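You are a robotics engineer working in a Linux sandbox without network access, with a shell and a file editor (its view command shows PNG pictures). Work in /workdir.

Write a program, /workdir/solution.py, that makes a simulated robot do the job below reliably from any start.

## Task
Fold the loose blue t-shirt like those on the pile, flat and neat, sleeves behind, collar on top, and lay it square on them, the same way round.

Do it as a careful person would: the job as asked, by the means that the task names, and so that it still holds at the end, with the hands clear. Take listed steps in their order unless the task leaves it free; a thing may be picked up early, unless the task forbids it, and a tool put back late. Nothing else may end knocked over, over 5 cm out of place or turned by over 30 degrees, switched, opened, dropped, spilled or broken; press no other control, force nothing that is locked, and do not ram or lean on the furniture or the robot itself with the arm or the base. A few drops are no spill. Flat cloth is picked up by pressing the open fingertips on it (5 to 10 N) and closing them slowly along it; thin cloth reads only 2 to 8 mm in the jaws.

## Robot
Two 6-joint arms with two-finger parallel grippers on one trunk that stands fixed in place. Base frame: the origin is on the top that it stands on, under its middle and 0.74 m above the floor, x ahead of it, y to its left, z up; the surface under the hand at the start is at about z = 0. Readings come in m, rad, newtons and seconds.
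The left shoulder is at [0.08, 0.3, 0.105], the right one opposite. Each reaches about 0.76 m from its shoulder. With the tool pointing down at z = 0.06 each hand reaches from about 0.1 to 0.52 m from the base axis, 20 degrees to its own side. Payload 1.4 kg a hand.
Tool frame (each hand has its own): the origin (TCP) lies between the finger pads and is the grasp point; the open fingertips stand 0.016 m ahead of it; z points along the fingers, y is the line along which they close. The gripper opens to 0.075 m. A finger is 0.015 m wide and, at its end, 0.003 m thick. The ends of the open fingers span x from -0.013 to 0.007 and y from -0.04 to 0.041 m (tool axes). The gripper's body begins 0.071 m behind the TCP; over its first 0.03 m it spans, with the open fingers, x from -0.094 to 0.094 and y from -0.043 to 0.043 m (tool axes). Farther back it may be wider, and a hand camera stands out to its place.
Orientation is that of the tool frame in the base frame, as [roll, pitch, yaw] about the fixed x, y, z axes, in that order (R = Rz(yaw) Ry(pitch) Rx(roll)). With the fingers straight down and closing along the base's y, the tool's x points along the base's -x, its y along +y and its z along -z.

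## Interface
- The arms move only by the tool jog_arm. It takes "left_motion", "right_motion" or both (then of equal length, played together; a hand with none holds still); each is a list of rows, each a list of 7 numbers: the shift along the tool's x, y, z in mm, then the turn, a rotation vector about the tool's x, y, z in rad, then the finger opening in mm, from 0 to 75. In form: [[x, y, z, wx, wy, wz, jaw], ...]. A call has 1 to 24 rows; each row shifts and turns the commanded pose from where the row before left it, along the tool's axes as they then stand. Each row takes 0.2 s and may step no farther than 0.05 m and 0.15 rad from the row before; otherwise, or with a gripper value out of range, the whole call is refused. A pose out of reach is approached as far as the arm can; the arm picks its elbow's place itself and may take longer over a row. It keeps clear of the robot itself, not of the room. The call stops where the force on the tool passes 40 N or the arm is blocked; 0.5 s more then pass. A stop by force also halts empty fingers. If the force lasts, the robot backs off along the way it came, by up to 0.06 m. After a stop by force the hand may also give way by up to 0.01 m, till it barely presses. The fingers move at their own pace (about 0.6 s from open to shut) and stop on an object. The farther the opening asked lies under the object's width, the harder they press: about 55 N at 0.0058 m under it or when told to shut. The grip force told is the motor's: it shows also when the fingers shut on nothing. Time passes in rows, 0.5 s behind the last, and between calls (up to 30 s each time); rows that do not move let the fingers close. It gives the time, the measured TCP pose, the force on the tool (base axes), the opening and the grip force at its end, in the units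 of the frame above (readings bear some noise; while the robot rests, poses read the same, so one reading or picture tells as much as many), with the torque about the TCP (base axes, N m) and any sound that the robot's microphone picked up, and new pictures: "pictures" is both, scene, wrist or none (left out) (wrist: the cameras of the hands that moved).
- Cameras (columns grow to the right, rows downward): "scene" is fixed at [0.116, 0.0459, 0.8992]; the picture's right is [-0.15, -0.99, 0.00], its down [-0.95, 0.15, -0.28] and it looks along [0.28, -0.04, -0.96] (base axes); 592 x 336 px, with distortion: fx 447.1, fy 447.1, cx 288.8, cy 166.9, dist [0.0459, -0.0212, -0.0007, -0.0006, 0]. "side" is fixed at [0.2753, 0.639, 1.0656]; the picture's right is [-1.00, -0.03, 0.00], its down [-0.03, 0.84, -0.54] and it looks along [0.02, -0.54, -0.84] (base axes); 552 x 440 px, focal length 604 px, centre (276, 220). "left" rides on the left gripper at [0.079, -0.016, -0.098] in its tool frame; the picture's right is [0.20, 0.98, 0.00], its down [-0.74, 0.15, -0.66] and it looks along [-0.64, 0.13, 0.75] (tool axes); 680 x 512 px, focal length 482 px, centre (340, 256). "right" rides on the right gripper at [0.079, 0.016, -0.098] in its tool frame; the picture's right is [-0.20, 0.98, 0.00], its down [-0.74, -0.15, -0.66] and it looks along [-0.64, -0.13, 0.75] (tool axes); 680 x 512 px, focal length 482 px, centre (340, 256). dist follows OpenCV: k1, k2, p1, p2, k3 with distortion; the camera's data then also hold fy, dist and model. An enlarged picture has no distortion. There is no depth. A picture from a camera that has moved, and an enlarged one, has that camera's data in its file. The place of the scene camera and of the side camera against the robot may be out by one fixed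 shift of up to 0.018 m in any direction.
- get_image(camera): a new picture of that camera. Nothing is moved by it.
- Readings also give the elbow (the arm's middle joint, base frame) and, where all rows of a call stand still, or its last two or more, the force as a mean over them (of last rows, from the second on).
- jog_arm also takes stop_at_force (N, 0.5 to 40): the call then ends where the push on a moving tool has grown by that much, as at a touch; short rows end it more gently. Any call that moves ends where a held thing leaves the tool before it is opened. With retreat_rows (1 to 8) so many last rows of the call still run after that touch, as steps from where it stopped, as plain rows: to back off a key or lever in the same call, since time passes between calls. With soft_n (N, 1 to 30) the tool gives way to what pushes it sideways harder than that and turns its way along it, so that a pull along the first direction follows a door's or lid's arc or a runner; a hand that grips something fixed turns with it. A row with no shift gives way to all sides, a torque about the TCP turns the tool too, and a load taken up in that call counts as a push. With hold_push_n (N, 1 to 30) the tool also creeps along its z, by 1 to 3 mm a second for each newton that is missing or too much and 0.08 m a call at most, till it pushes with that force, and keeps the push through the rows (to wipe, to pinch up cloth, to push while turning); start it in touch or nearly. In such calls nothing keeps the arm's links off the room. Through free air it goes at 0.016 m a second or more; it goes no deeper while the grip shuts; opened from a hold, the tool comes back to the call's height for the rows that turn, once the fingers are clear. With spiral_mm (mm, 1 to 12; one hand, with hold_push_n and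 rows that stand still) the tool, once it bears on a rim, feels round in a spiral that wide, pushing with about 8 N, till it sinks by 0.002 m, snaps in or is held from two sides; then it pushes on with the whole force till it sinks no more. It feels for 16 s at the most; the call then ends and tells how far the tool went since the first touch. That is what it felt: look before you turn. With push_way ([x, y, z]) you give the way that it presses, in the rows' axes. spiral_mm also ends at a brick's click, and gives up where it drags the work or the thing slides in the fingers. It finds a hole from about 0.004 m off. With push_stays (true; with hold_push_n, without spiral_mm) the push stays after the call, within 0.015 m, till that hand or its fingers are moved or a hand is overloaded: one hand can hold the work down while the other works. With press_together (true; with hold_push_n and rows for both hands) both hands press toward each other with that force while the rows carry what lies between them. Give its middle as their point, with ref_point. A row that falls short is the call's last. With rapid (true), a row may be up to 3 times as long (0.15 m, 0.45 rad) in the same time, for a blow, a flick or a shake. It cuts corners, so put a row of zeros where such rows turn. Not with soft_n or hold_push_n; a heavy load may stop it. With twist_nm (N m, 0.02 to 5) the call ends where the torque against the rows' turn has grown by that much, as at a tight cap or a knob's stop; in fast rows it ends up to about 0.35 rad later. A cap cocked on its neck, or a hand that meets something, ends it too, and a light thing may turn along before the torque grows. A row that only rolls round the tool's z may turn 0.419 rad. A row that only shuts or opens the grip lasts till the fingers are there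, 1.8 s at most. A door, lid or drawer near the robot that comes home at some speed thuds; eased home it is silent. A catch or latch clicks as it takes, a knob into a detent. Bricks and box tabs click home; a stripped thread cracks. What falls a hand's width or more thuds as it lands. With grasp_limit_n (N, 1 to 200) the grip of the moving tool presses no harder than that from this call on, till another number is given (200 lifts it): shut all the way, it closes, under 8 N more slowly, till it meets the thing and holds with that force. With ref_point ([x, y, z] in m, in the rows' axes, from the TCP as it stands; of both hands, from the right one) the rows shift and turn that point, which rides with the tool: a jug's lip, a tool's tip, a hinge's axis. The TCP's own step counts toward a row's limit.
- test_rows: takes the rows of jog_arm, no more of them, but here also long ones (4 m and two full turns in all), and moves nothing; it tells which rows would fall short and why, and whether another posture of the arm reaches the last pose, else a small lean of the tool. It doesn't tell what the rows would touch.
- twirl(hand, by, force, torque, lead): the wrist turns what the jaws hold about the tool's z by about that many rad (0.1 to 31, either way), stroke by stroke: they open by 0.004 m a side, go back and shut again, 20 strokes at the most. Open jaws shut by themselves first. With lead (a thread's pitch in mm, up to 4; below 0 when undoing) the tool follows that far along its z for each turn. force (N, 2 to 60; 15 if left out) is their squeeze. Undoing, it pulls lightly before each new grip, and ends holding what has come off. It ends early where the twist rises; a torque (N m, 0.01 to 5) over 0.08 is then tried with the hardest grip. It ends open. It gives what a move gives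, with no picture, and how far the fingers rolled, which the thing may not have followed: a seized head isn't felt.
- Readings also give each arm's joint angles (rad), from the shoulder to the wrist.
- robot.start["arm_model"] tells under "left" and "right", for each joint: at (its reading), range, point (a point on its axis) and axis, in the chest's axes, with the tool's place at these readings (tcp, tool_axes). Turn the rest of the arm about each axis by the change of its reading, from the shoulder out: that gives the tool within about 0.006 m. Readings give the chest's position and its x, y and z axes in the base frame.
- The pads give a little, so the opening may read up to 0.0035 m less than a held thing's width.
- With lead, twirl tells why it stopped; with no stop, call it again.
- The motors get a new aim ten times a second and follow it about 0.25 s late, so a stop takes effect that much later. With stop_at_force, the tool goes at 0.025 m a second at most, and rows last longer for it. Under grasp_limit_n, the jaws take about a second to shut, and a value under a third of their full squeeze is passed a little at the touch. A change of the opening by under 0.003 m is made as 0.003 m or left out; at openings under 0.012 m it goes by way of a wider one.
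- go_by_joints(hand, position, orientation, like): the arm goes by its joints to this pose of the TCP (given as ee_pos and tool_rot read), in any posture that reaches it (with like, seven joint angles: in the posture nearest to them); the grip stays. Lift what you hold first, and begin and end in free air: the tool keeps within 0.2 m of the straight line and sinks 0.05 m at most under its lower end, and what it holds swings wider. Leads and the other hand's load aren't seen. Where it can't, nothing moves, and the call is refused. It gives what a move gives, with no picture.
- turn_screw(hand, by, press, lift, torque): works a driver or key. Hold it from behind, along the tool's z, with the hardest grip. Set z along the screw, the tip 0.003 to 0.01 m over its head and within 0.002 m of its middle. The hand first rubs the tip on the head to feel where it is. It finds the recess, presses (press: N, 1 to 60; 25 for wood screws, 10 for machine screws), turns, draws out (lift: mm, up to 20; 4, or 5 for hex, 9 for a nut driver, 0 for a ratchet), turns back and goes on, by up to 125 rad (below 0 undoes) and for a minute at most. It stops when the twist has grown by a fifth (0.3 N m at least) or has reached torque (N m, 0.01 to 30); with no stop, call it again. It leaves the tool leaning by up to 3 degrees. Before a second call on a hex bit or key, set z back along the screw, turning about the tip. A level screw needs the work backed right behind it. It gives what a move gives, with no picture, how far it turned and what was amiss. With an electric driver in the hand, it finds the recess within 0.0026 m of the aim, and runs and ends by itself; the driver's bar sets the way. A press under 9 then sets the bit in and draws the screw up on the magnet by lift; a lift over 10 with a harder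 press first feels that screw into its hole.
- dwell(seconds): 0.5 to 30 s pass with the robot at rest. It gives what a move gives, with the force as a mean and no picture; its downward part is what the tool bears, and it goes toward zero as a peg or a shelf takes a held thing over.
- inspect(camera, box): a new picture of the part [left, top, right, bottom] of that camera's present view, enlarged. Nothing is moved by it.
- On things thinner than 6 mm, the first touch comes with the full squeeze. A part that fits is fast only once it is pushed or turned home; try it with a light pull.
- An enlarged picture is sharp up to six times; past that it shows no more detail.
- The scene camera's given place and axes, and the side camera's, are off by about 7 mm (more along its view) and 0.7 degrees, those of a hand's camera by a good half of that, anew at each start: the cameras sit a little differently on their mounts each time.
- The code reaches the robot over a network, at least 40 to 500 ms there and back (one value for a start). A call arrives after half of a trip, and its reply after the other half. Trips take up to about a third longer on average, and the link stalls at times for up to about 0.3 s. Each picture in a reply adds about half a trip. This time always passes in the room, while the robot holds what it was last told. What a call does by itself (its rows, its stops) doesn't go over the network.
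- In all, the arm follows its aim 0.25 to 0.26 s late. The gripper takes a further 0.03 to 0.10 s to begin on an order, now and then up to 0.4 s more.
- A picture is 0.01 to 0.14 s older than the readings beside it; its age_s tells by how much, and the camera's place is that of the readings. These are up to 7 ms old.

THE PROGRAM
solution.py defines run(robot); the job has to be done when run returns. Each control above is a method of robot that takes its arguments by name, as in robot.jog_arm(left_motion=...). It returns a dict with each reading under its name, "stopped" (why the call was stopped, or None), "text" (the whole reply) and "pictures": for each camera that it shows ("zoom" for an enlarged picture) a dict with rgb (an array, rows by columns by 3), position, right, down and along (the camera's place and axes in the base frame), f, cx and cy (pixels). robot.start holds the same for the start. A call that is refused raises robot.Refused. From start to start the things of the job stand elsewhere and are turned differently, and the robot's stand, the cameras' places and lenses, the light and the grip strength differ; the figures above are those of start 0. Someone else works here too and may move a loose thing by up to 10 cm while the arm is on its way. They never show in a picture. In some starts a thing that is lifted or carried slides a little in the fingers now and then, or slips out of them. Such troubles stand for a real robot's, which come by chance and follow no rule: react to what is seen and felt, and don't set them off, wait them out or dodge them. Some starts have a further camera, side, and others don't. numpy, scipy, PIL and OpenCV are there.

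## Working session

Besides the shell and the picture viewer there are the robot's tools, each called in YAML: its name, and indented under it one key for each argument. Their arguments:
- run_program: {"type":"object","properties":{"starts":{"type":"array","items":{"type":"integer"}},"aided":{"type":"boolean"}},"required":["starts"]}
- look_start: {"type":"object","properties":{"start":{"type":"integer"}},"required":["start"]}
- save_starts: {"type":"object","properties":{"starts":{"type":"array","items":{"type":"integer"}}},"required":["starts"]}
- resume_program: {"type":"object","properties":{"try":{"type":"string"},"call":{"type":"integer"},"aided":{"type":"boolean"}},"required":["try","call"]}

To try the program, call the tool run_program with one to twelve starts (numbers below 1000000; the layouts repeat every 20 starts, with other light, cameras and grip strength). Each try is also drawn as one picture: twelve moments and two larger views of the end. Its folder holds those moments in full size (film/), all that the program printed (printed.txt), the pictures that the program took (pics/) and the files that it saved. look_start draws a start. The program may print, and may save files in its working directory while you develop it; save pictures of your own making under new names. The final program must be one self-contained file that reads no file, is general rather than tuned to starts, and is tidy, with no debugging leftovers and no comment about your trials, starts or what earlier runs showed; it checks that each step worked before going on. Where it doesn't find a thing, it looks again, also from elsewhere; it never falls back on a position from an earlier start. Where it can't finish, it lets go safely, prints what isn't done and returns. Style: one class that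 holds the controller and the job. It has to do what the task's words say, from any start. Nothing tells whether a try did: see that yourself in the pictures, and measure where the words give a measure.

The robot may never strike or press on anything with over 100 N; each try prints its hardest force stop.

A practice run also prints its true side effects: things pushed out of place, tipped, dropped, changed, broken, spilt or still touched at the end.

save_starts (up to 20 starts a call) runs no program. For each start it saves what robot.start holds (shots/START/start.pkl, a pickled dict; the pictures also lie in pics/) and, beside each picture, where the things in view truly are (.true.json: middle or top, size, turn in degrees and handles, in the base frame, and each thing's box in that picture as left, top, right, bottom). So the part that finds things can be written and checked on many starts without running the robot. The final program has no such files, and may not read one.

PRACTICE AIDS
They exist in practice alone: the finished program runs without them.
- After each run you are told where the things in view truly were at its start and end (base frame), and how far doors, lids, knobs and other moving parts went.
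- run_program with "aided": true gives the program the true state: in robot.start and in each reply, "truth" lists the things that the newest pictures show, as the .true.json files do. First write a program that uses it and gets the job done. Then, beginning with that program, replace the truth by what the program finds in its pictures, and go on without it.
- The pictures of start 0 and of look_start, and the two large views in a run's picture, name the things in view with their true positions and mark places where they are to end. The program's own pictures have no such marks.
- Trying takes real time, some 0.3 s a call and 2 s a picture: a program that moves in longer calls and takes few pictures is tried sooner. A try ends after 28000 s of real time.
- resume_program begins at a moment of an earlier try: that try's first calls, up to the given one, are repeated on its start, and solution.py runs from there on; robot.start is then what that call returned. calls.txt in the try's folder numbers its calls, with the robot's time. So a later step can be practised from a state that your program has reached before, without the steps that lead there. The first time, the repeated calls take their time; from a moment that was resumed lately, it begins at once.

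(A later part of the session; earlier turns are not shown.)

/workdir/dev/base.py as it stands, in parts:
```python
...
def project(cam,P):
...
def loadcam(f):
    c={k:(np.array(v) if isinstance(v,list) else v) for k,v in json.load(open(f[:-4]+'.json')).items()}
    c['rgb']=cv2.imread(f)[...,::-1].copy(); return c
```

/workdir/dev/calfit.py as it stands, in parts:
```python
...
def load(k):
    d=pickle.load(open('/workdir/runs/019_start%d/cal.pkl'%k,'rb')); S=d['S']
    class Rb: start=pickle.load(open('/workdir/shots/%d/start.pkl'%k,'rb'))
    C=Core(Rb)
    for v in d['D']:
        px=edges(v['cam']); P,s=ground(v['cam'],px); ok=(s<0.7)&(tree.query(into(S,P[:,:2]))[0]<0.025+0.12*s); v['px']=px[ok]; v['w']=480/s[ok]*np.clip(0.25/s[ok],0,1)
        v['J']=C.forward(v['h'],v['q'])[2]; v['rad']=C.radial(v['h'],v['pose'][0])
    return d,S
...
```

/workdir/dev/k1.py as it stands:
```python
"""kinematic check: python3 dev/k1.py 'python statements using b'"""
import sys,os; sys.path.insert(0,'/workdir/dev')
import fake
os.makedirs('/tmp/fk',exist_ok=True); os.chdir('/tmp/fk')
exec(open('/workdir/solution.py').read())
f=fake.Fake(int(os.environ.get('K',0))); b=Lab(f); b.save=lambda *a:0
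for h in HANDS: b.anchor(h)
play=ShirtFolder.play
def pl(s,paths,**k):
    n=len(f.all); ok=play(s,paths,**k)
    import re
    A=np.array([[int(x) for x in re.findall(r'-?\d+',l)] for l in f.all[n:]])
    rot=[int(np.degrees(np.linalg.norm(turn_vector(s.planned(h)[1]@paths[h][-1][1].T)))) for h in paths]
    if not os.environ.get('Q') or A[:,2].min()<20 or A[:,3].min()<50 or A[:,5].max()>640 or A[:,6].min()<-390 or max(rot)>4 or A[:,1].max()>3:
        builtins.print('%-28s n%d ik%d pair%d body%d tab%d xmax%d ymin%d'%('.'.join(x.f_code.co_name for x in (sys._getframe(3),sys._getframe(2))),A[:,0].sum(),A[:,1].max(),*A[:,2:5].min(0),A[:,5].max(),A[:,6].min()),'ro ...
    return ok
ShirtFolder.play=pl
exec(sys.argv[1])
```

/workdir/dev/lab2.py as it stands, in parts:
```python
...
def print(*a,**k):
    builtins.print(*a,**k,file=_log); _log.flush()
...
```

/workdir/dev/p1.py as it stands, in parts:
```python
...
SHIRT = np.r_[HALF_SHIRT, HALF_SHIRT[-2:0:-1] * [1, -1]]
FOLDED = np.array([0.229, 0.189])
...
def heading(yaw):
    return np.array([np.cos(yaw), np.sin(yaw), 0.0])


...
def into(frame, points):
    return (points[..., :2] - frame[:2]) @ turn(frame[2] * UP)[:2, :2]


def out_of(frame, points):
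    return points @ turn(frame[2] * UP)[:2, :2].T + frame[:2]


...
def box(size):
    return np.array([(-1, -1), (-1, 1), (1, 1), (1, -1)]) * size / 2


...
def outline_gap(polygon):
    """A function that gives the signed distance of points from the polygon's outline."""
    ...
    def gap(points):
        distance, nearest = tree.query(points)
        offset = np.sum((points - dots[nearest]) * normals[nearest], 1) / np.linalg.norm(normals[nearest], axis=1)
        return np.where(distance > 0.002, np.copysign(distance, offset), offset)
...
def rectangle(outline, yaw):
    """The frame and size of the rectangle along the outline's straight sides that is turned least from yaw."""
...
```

View /tmp/a.png

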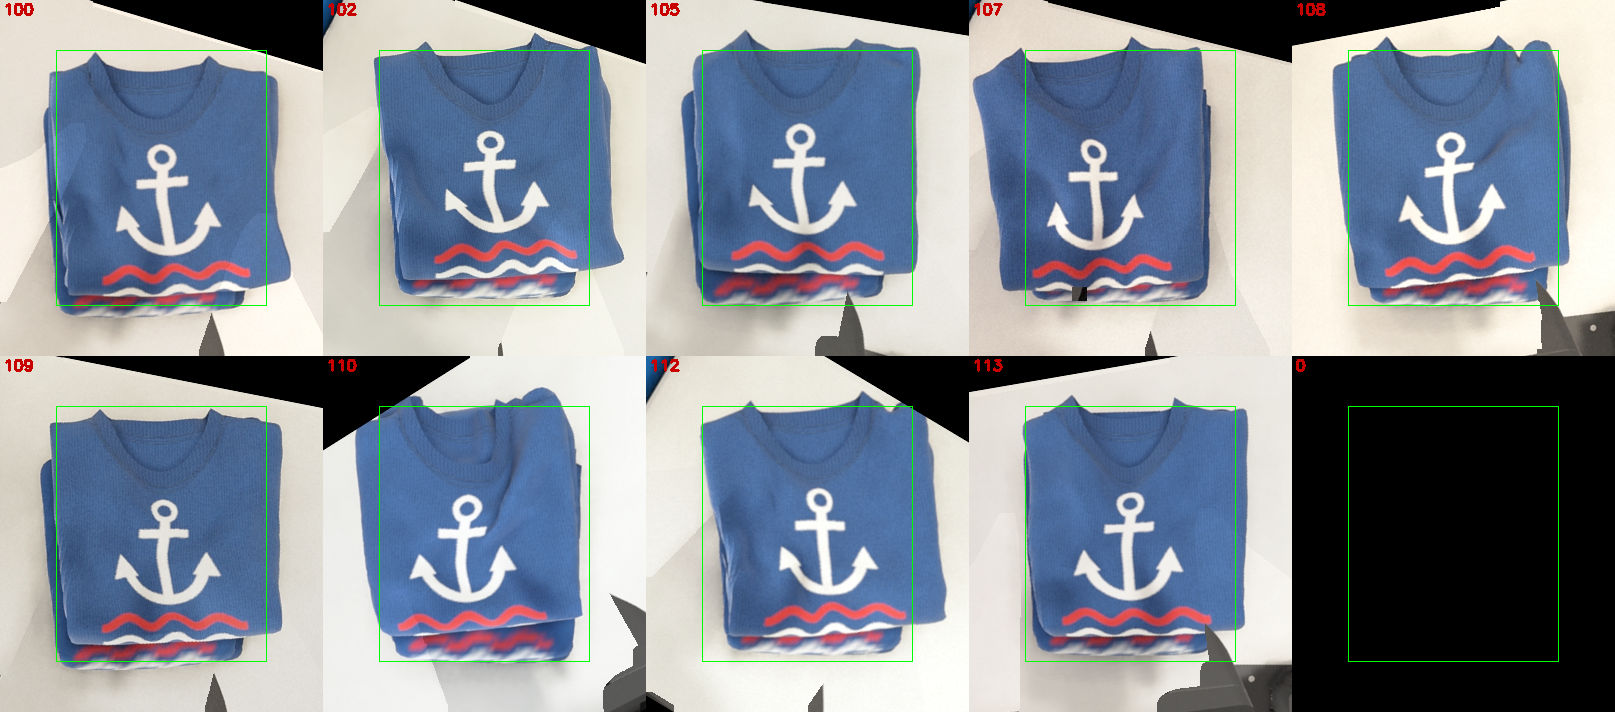

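```bash
cd /workdir; ls runs/024_start100 | grep -v '^[0-9][0-9]_'; ls runs/024_start100/film | head -30; cat runs/024_start100/printed.txt | tail -5 | cut -c1-600; head -5 runs/024_start100/calls.txt | cut -c1-200; cat dev/caps.py | head -60; cat dev/base.py | head -40
```

```text
calls.txt
dragged.pkl
film
film.png
log.txt
pics
printed.txt
solution.py
00_0s.png
01_16s.png
02_32s.png
03_52s.png
04_69s.png
05_88s.png
06_102s.png
07_125s.png
08_153s.png
09_183s.png
10_234s.png
11_266s.png
1 0.9 s go_by_joints
2 1.8 s go_by_joints
3 4.2 s jog_arm
4 4.4 s get_image
5 7.5 s jog_arm
import sys; sys.path.insert(0,'/workdir/dev')
from base import *
def frames(K,q):
    """link frames (origin, R) : x along link / outward, y joint axis"""
    p,T,P,A=K.fk(q,True)
    def fr(o,x,y):
        x=x/np.linalg.norm(x); y=y-x*(y@x); y/=np.linalg.norm(y); return np.c_[x,y,np.cross(x,y),o]
    ay=A[1]
    out=np.cross(ay,[0,0,1.0])
    f0=fr(np.r_[P[0][:2],0],out,ay)
    f1=fr(P[1],P[2]-P[1],ay); f2=fr(P[2],P[3]-P[2],ay)
    a6=A[4]*K.sg
    f3=fr(P[3],a6,ay)
    f5=np.c_[T,p]
    return np.array([f0,f1,f2,f3,f5])
# link, a(3), b(3), r
C0=np.array([
 [0, 0,0,0.0, 0.02,0,0.10, 0.045],
 [1, 0,0,0, 0.264,0,0, 0.04],
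 [2, 0,0,0, 0.06,0,0.05, 0.045],
 [2, 0.06,0,0.045, 0.25,0,0, 0.035],
 [3, 0,0,0, 0.04,0,-0.02, 0.035],
 [3, 0.04,0,-0.07, 0.08,0,-0.07, 0.035],
 [4, -0.045,0,-0.17, -0.045,0,-0.09, 0.035],
 [4, -0.06,0,-0.08, -0.02,0,-0.08, 0.045],
 [4, -0.02,0,-0.13, 0.079,0,-0.098, 0.02],
 [4, -0.03,0,-0.05, 0,0,0.0, 0.025]])
POLE0=np.array([[0,0,0.0, 0,0,0.04, 0.05],[0,0,0.05,-0.05,0,0.6,0.025]])
def segs(F,C):
    L=F[...,C[:,0].astype(int),:,:]
    a=np.einsum('...kij,kj->...ki',L[...,:3],C[:,1:4])+L[...,3]
    b=np.einsum('...kij,kj->...ki',L[...,:3],C[:,4:7])+L[...,3]
    return a,b
def segdist(a,b,c,d):
    u=b-a;v=d-c;w=a-c
    A=(u*u).sum(-1)+1e-12;B=(u*v).sum(-1);C=(v*v).sum(-1)+1e-12;D=(u*w).sum(-1);E=(v*w).sum(-1)
    s=np.clip((B*E-C*D)/(A*C-B*B+1e-14),0,1); t=np.clip((B*s+E)/C,0,1); s=np.clip((B*t-D)/A,0,1)
    return np.linalg.norm(w+u*s[...,None]-v*t[...,None],axis=-1)
def pair(FL,FR,C):
    a,b=segs(FL,C); c,d=segs(FR,C)
    return segdist(a[...,:,None,:],b[...,:,None,:],c[...,None,:,:],d[...,None,:,:])-C[:,7][:,None]-C[:,7][None]
def body(F,C,Pl):
    a,b=segs(F,C)
    d1=segdist(a[...,1:,None,:],b[...,1:,None,:],Pl[:,:3],Pl[:,3:6])-C[1:,7][:,None]-Pl[:,6]
    d2=segdist(a[...,4:,None,:],b[...,4:,None,:],a[...,None,:2,:],b[...,None,:2,:])-C[4:,7][:,None]-C[:2,7]
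    return np.minimum(d1.min((-1,-2)),d2.min((-1,-2)))
def kins(m):
    K={h:Kin(m[h],np.array([0,0,0.105])) for h in ('left','right')}
    K['left'].sg=1; K['right'].sg=-1
    return K
import time, json
import numpy as np, cv2
from scipy.spatial.transform import Rotation as Rot

def rpy(r): return Rot.from_euler('xyz', r).as_matrix()
def Rz(a): return Rot.from_euler('z', a).as_matrix()
DOWN = np.diag([-1.0, 1.0, -1.0])
def tool(yaw, lean=0.0, lean_dir=0.0):
    """tool pointing down, yawed; leaned so the fingers point toward lean_dir"""
    ax = np.array([np.sin(lean_dir), -np.cos(lean_dir), 0.0])
    return Rot.from_rotvec(ax*lean).as_matrix() @ Rz(yaw) @ DOWN

class Kin:
    def __init__(s, m, chest):
        keep=[0,1,3,4,5,6]
        s.at=np.array(m['at'])[keep]; s.rng=np.array(m['range'])[keep]
        s.pt=np.array(m['point'])[keep]+chest; s.ax=np.array(m['axis'])[keep]
        s.ax/=np.linalg.norm(s.ax,axis=1)[:,None]
        s.tcp=np.array(m['tcp'])+chest; s.R=np.array(m['tool_axes']).T
    def fk(s,q,full=False):
        R=np.eye(3); t=np.zeros(3); P=[];A=[]
        for i in range(6):
            p=R@s.pt[i]+t; a=R@s.ax[i]; P.append(p);A.append(a)
            Q=cv2.Rodrigues(a*(q[i]-s.at[i]))[0]
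            R=Q@R; t=Q@(t-p)+p
        p=R@s.tcp+t; T=R@s.R
        return (p,T,np.array(P),np.array(A)) if full else (p,T)
    def ik(s,p,T,q0=None,margin=0.03,it=60):
        q=np.array(s.at if q0 is None else q0,float)
        for k in range(it):
            c,C,P,A=s.fk(q,True)
            e=np.r_[p-c,0.2*cv2.Rodrigues(T@C.T)[0].ravel()]
            if np.linalg.norm(e)<2e-4: break
            J=np.r_[np.cross(A,c-P).T,0.2*A.T]
            d=J.T@np.linalg.solve(J@J.T+1e-4*np.eye(6),e)
            d*=min(1,0.4/max(1e-9,np.abs(d).max()))
            q=np.clip(q+d,s.rng[:,0]+margin,s.rng[:,1]-margin)
        return q,np.linalg.norm(e)

def project(cam,P):
```

```bash
cd /workdir; cat > /tmp/a.py <<'EOF'
P=np.load('/workdir/dev/piles.npy'); gap=outline_gap(SHIRT)
builtins.print(gap(np.array([[0.2,0],[0.2,0.3]])))
for k in (4,14,11,6,16,19,9):
    c=out_of(P[k],box(FOLDED)); pts=np.concatenate([np.linspace(a,b_,40) for a,b_ in zip(c,np.roll(c,1,0))])
    o=[]
    for y,a in ((0.02,0),(0,0),(-0.02,0),(-0.04,0),(-0.06,0),(0.02,-0.1),(0.02,-0.2),(0,-0.1),(0,-0.15),(-0.02,-0.1),(0.04,-0.2),(0.04,-0.3)):
        fr=np.array([0.08,y,a]); cuff=SHIRT[3]+0.75*(SHIRT[4]-SHIRT[3]); f=out_of(fr,cuff+0.025*heading(np.pi/2+.55)[:2])
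        o.append('(%.2f %.2f) %d/%d'%(y,a,1000*gap(into(fr,pts)).min(),1000*outline_gap(c)(f[None])[0]))
    builtins.print(k,*o)
EOF
python3 dev/k1.py "exec(open('/tmp/a.py').read())"
for k in 4 14 11 6; do python3 - <<EOF
import json,numpy as np
t=json.load(open('/workdir/shots/$k/pics/000_scene.true.json')); t=t['things'] if isinstance(t,dict) else t
t=[x for x in t if x['name']=='blue t-shirt'][0]; oc=np.array(t['own_corners']); o=(oc[0]+oc[1])/2; a=np.array(t['neck'])-o
print($k,o[:2],np.arctan2(a[1],a[0]))
EOF
done
```

```text
[-0.167  0.106]
4 (0.02 0.00) -16/-20 (0.00 0.00) 0/-11 (-0.02 0.00) 17/-3 (-0.04 0.00) 33/10 (-0.06 0.00) 50/30 (0.02 -0.10) 20/15 (0.02 -0.20) 56/49 (0.00 -0.10) 38/24 (0.00 -0.15) 56/41 (-0.02 -0.10) 55/33 (0.04 -0.20) 37/41 (0.04 -0.30) 72/73
14 (0.02 0.00) 24/3 (0.00 0.00) 41/22 (-0.02 0.00) 58/42 (-0.04 0.00) 77/61 (-0.06 0.00) 96/80 (0.02 -0.10) 59/40 (0.02 -0.20) 65/79 (0.00 -0.10) 79/59 (0.00 -0.15) 82/78 (-0.02 -0.10) 99/78 (0.04 -0.20) 45/62 (0.04 -0.30) 49/102
11 (0.02 0.00) 46/30 (0.00 0.00) 66/49 (-0.02 0.00) 85/69 (-0.04 0.00) 104/88 (-0.06 0.00) 124/107 (0.02 -0.10) 86/67 (0.02 -0.20) 100/105 (0.00 -0.10) 106/86 (0.00 -0.15) 116/105 (-0.02 -0.10) 125/106 (0.04 -0.20) 80/86 (0.04 -0.30) 85/125
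6 (0.02 0.00) 30/9 (0.00 0.00) 47/29 (-0.02 0.00) 64/48 (-0.04 0.00) 82/68 (-0.06 0.00) 101/88 (0.02 -0.10) 70/45 (0.02 -0.20) 109/85 (0.00 -0.10) 88/63 (0.00 -0.15) 108/83 (-0.02 -0.10) 106/83 (0.04 -0.20) 90/69 (0.04 -0.30) 127/109
16 (0.02 0.00) 61/50 (0.00 0.00) 78/59 (-0.02 0.00) 95/72 (-0.04 0.00) 112/87 (-0.06 0.00) 129/104 (0.02 -0.10) 97/87 (0.02 -0.20) 131/124 (0.00 -0.10) 115/98 (0.00 -0.15) 132/118 (-0.02 -0.10) 132/112 (0.04 -0.20) 112/113 (0.04 -0.30) 144/148
19 (0.02 0.00) 72/49 (0.00 0.00) 89/68 (-0.02 0.00) 106/88 (-0.04 0.00) 124/108 (-0.06 0.00) 143/128 (0.02 -0.10) 112/87 (0.02 -0.20) 151/127 (0.00 -0.10) 130/106 (0.00 -0.15) 150/125 (-0.02 -0.10) 148/125 (0.04 -0.20) 133/110 (0.04 -0.30) 140/150
9 (0.02 0.00) 78/69 (0.00 0.00) 98/89 (-0.02 0.00) 118/109 (-0.04 0.00) 138/128 (-0.06 0.00) 158/148 (0.02 -0.10) 114/101 (0.02 -0.20) 154/136 (0.00 -0.10) 134/121 (0.00 -0.15) 153/138 (-0.02 -0.10) 154/141 (0.04 -0.20) 134/116 (0.04 -0.30) 163/153
4 [ 0.1065 -0.123 ] 0.2820917090861255
14 [ 0.1405 -0.0855] 0.02876076690322438
11 [0.182 0.033] 0.04375086538553323
6 [0.1095 0.006 ] -0.17820622443698445
```

```bash
cd /workdir; python3 - <<'EOF'
import json,numpy as np
P=np.load('dev/piles.npy')
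for k in range(20):
    o=[]
    for c in ('scene','side','left'):
        try: t=json.load(open('shots/%d/pics/000_%s.true.json'%(k,c)))
        except Exception: continue
        t=t['things'] if isinstance(t,dict) else t
        for x in t:
            if 'yaw' in x and (x['name'],x['centre'],x['yaw']) not in o: o.append((x['name'],x['centre'],x['yaw'])); sz=x.get('size')
    print(k,P[k].round(3),o,sz)
EOF
grep -h piles runs/024_start10[0258]/log.txt
```

```text
0 [0.236 0.496 0.489] [('folded blue t-shirt', [0.236, 0.496, 0.031], -62.0), ('folded blue t-shirt', [0.239, 0.484, 0.01], -64.0)] [0.189, 0.229, 0.021]
1 [0.235 0.492 0.105] [('folded blue t-shirt', [0.235, 0.492, 0.031], -84.0), ('folded blue t-shirt', [0.237, 0.488, 0.01], -87.0)] [0.189, 0.229, 0.021]
2 [0.255 0.529 0.489] [('folded blue t-shirt', [0.255, 0.529, 0.031], -62.0), ('folded blue t-shirt', [0.257, 0.517, 0.01], -65.0)] [0.189, 0.229, 0.021]
3 [0.277 0.518 0.087] [('folded blue t-shirt', [0.277, 0.518, 0.031], -85.0), ('folded blue t-shirt', [0.279, 0.513, 0.01], -87.0)] [0.189, 0.229, 0.021]
4 [ 0.317  0.372 -0.436] [('folded blue t-shirt', [0.317, 0.372, 0.031], -115.0), ('folded blue t-shirt', [0.31, 0.37, 0.01], -118.0)] [0.189, 0.229, 0.021]
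5 [0.241 0.469 0.279] [('folded blue t-shirt', [0.241, 0.469, 0.031], -74.0), ('folded blue t-shirt', [0.243, 0.466, 0.01], -77.0)] [0.189, 0.229, 0.021]
6 [ 0.297  0.416 -0.244] [('folded blue t-shirt', [0.297, 0.416, 0.031], -104.0), ('folded blue t-shirt', [0.293, 0.407, 0.01], -107.0)] [0.189, 0.229, 0.021]
7 [0.24  0.534 0.506] [('folded blue t-shirt', [0.24, 0.534, 0.031], -61.0), ('folded blue t-shirt', [0.242, 0.523, 0.01], -64.0)] [0.189, 0.229, 0.021]
8 [ 0.241  0.47  -0.105] [('folded blue t-shirt', [0.241, 0.47, 0.031], -96.0), ('folded blue t-shirt', [0.239, 0.457, 0.01], -99.0)] [0.189, 0.229, 0.021]
9 [0.313 0.448 0.052] [('folded blue t-shirt', [0.313, 0.448, 0.031], -87.0), ('folded blue t-shirt', [0.313, 0.441, 0.01], -90.0)] [0.189, 0.229, 0.021]
10 [ 0.27   0.468 -0.559] [('folded blue t-shirt', [0.27, 0.468, 0.031], -122.0), ('folded blue t-shirt', [0.263, 0.466, 0.01], -125.0)] [0.189, 0.229, 0.021]
11 [0.28  0.39  0.262] [('folded blue t-shirt', [0.28, 0.39, 0.031], -75.0), ('folded blue t-shirt', [0.282, 0.387, 0.01], -77.0)] [0.189, 0.229, 0.021]
12 [0.327 0.524 0.524] [('folded blue t-shirt', [0.327, 0.524, 0.031], -60.0), ('folded blue t-shirt', [0.329, 0.513, 0.01], -62.0)] [0.189, 0.229, 0.021]
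13 [0.224 0.483 0.017] [('folded blue t-shirt', [0.224, 0.483, 0.031], -89.0), ('folded blue t-shirt', [0.223, 0.474, 0.01], -92.0)] [0.189, 0.229, 0.021]
14 [0.259 0.358 0.244] [('folded blue t-shirt', [0.259, 0.358, 0.031], -76.0), ('folded blue t-shirt', [0.261, 0.356, 0.01], -79.0)] [0.189, 0.229, 0.021]
15 [0.243 0.469 0.332] [('folded blue t-shirt', [0.243, 0.469, 0.031], -71.0), ('folded blue t-shirt', [0.245, 0.464, 0.01], -74.0)] [0.189, 0.229, 0.021]
16 [ 0.276  0.437 -0.506] [('folded blue t-shirt', [0.276, 0.437, 0.031], -119.0), ('folded blue t-shirt', [0.269, 0.435, 0.01], -122.0)] [0.189, 0.229, 0.021]
17 [ 0.28   0.474 -0.035] [('folded blue t-shirt', [0.28, 0.474, 0.031], -92.0), ('folded blue t-shirt', [0.279, 0.463, 0.01], -94.0)] [0.189, 0.229, 0.021]
18 [0.237 0.521 0.227] [('folded blue t-shirt', [0.237, 0.521, 0.031], -77.0), ('folded blue t-shirt', [0.239, 0.519, 0.01], -79.0)] [0.189, 0.229, 0.021]
19 [ 0.256  0.432 -0.017] [('folded blue t-shirt', [0.256, 0.432, 0.031], -91.0), ('folded blue t-shirt', [0.255, 0.422, 0.01], -93.0)] [0.189, 0.229, 0.021]
piles [([0.224, 0.506, 0.031], -61.0), ([0.237, 0.485, 0.01], -64.0)]
piles [([0.224, 0.506, 0.031], -61.0), ([0.237, 0.485, 0.01], -64.0)]
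piles [([0.224, 0.506, 0.031], -61.0), ([0.237, 0.485, 0.01], -64.0)]
piles [([0.224, 0.506, 0.031], -61.0), ([0.237, 0.485, 0.01], -64.0)]
piles [([0.254, 0.53, 0.031], -62.0), ([0.257, 0.517, 0.01], -65.0)]
piles [([0.254, 0.53, 0.031], -62.0), ([0.257, 0.517, 0.01], -65.0)]
piles [([0.254, 0.53, 0.031], -62.0), ([0.257, 0.517, 0.01], -65.0)]
piles [([0.254, 0.53, 0.031], -62.0), ([0.257, 0.517, 0.01], -65.0)]
piles [([0.23, 0.48, 0.031], -71.0), ([0.241, 0.468, 0.01], -76.0)]
piles [([0.23, 0.48, 0.031], -71.0), ([0.241, 0.468, 0.01], -76.0)]
piles [([0.23, 0.48, 0.031], -71.0), ([0.241, 0.468, 0.01], -76.0)]
piles [([0.23, 0.48, 0.031], -71.0), ([0.241, 0.468, 0.01], -76.0)]
piles [([0.238, 0.472, 0.031], -96.0), ([0.239, 0.457, 0.01], -99.0)]
piles [([0.238, 0.472, 0.031], -96.0), ([0.239, 0.457, 0.01], -99.0)]
piles [([0.238, 0.472, 0.031], -96.0), ([0.239, 0.457, 0.01], -99.0)]
piles [([0.238, 0.472, 0.031], -96.0), ([0.239, 0.457, 0.01], -99.0)]
```

```bash
cd /workdir; python3 - <<'EOF'
import glob,re,ast,numpy as np
P=np.load('dev/piles.npy')
for d in sorted(glob.glob('runs/02[134]_*')):
    k=int(re.sub('.*start','',d))%20
    try: L=open(d+'/log.txt').read().split('\n')
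    except: continue
    v=[l for l in L if l.startswith('variant')]
    p=[ast.literal_eval(l[6:]) for l in L if l.startswith('piles')]
    if p and p[0]:
        t=max(p[0],key=lambda x:x[0][2]); print(d,v[0][-40:],np.round((np.array(t[0][:2])-P[k,:2])*1000),round(t[1]+90-np.degrees(P[k,2])),[l[:60] for l in L if l.startswith('STOP')])
EOF
```

```text
runs/024_start100 iant {'fold': 0.102} [-0.04   0.088] 0.1 [-12.  10.] 1 []
runs/024_start102 3, 'end_lean': 0.35} [-0.02   0.088] 0.1 [-1.  1.] 0 []
runs/024_start105 iant {'skew': 0.035} [-0.04   0.088] 0.1 [-11.  11.] 3 ['STOP stopped in row 3 (right hand): the force on the tool pa']
runs/024_start107 , 'end_lean': 0.35} [-0.07   0.088] 0.15 [0. 0.] 0 ['STOP stopped in row 4 (right hand): the force on the tool pa']
runs/024_start108 ant {'fold': 0.102} [-0.105  0.088] 0.19 [-3.  2.] 0 []
runs/024_start109 iant {'skew': 0.035} [-0.04   0.088] 0.1 [-8. 15.] 2 []
runs/024_start110 , 'end_lean': 0.35} [-0.105  0.088] 0.19 [0. 0.] 0 ['STOP stopped in row 4 (left hand): the force on the tool pas']
runs/024_start112 iant {'fold': 0.102} [-0.02   0.088] 0.1 [0. 0.] 0 []
runs/024_start113 ant {'skew': 0.035} [-0.07   0.088] 0.15 [-1.  1.] 0 []
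```

```bash
cd /workdir; ls runs/024_start113 | grep look_down.*png; python3 - <<'EOF'
import sys,glob; sys.path.insert(0,'/workdir/dev')
from base import *
P=np.load('dev/piles.npy'); ims=[]
for d,fs,Z in (('runs/024_start113',[16,18],0.042),('runs/024_start109',[16,18],0.042)):
  k=int(d[-3:])%20
  F=sorted(glob.glob(d+'/[0-9]*_look_down_left.png'))
  for f,Z in ((F[3],0.042),(F[-1],0.058)):
    RES=0.0007;c=loadcam(f); u,v=np.meshgrid(np.arange(0.16,-0.16,-RES),np.arange(0.145,-0.145,-RES),indexing='ij')
    x,y,a=P[k]; pts=np.stack([x+u*np.cos(a)-v*np.sin(a),y+u*np.sin(a)+v*np.cos(a),0*u+Z],-1)
    px=(project(c,pts.reshape(-1,3)).reshape(*u.shape,2)-0.5).astype(np.float32)
    im=cv2.remap(c['rgb'],px[...,0],px[...,1],cv2.INTER_LINEAR)[...,::-1].copy(); im=(255*(im/255.)**0.7).astype(np.uint8)
    cv2.rectangle(im,(int((0.145-0.0945)/RES),int((0.16-0.1145)/RES)),(int((0.145+0.0945)/RES),int((0.16+0.1145)/RES)),(0,255,0),1); ims.append(im)
cv2.imwrite('/tmp/a.png',np.hstack(ims))
EOF
```

```text
14_look_down_left.png
15_look_down_left.png
16_look_down_left.png
17_look_down_left.png
18_look_down_left.png
19_look_down_left.png
21_look_down_left.png
22_look_down_left.png
23_look_down_left.png
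24_look_down_left.png
26_look_down_left.png
27_look_down_left.png
28_look_down_left.png
29_look_down_left.png
30_look_down_left.png
31_look_down_left.png
32_look_down_left.png
33_look_down_left.png
```

View /tmp/a.png

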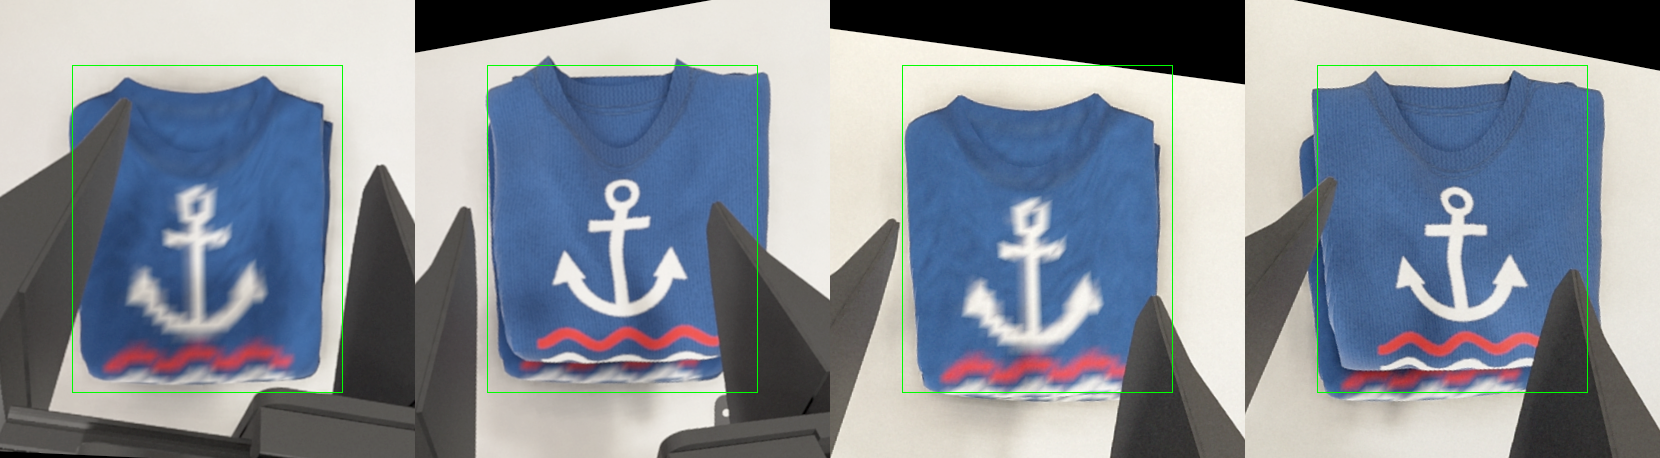

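```bash
cd /workdir; cat > dev/ov.py <<'EOF'
"""errors of the overhead looks (radial, tangential, yaw) for the bundle, the staged bundle and the pile"""
import glob,re,ast,sys,numpy as np
np.set_printoptions(precision=0,suppress=True,linewidth=200)
P=np.load('/workdir/dev/piles.npy'); base=np.array([0.06,0.3])
arr=lambda l:[np.array(x.split(),float) for x in re.findall(r'\[(.*?)\]',l)]
def rt(e,p):
    r=(p-base)/np.linalg.norm(p-base); return np.array([e@r,e@[-r[1],r[0]]])*1000
def bun(t,C,size):
    c=np.array(t['corners'])[:,:2]; h=np.array([np.cos(C[2]),np.sin(C[2])]); n=np.array([-h[1],h[0]])
    u=np.sort((c-C[:2])@h); v=np.sort((c-C[:2])@n); nk=(np.array(t['neck'][:2])-C[:2])@h
    true=C[:2]+h*(nk+0.012+u[:2].mean()-0.004)/2+n*(v[0]+v[-1])/2
    return rt(C[:2]-true,true)
for d in sys.argv[1:]:
    k=int(re.sub('.*start','',d))%20; L=open(d+'/log.txt').read().split('\n'); o=[d[5:]]; B=S=None
    for l in L:
        if l.startswith('bundle '): B=arr(l)
        if l.startswith('shoved '): S=arr(l)[1:]
        if l.startswith('pile '): p=arr(l)[0]; o+=['pile',rt(p[:2]-P[k,:2],P[k,:2]),round(p[2]-P[k,2],2)]
        if l.startswith('half {') and B: o+=['bundle',bun(ast.literal_eval(l[5:]),*B[:2])]
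        if l.startswith('staged {') and S: o+=['staged',bun(ast.literal_eval(l[7:]),*S[:2])]
    print(*o)
EOF
python3 dev/ov.py runs/023_* runs/024_*
```

```text
Traceback (most recent call last):
  File "/workdir/dev/ov.py", line 16, in <module>
    if l.startswith('bundle '): B=arr(l)
                                  ~~~^^^
  File "/workdir/dev/ov.py", line 5, in <lambda>
    arr=lambda l:[np.array(x.split(),float) for x in re.findall(r'\[(.*?)\]',l)]
                  ~~~~~~~~^^^^^^^^^^^^^^^^^
ValueError: could not convert string to float: '0.283,'
```

```bash
cd /workdir; sed -i "s/np.array(x.split(),float)/np.array(x.replace(',',' ').strip('[').split(),float)/; s/if l.startswith('bundle '): B/if l.startswith('bundle ['): B/; s/l.startswith('shoved ')/l.startswith('shoved [')/; s/l.startswith('pile ')/l.startswith('pile [')/" dev/ov.py; python3 dev/ov.py runs/023_* runs/024_*
```

```text
023_start0 staged [-11.   9.]
023_start1 staged [-5.  1.]
023_start10 staged [-6.  4.]
023_start12 staged [-3.  8.]
023_start13 staged [-5. 10.]
023_start17 staged [-3.  3.]
023_start2
023_start3 staged [-6.  6.]
023_start5
023_start7 staged [-5. -3.]
023_start8 staged [-4.  7.]
023_start9 staged [-6. 13.]
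024_start100 pile [-10.   7.] 0.01 bundle [-0. -3.] staged [-10.   5.]
024_start101 pile [-4.  9.] -1.57 bundle [-42. -44.]
024_start102 pile [-3.  0.] 0.0 bundle [4. 8.] staged [2. 3.]
024_start103 pile [-17.  -7.] -3.14 bundle [-50. -52.]
024_start105 pile [5. 9.] -0.01 bundle [-4.  0.] staged [ 4. -1.]
024_start107 pile [ 3. 15.] 0.02 bundle [ 2. -2.] staged [0. 7.]
024_start108 pile [-4.  3.] 0.01 bundle [-0. -1.] staged [-2.  2.]
024_start109 pile [-7.  8.] 0.0 bundle [-3.  3.] staged [-1. -1.]
024_start110 pile [1. 8.] -0.02 bundle [-1. -5.] staged [-2.  2.]
024_start112 pile [-4. -5.] -0.01 bundle [1. 4.] staged [-2. -4.]
024_start113 pile [5. 7.] -0.0 bundle [1. 1.] staged [ 2. 10.]
024_start117 pile [-8.  3.] 3.14 bundle [-164. -122.]
```

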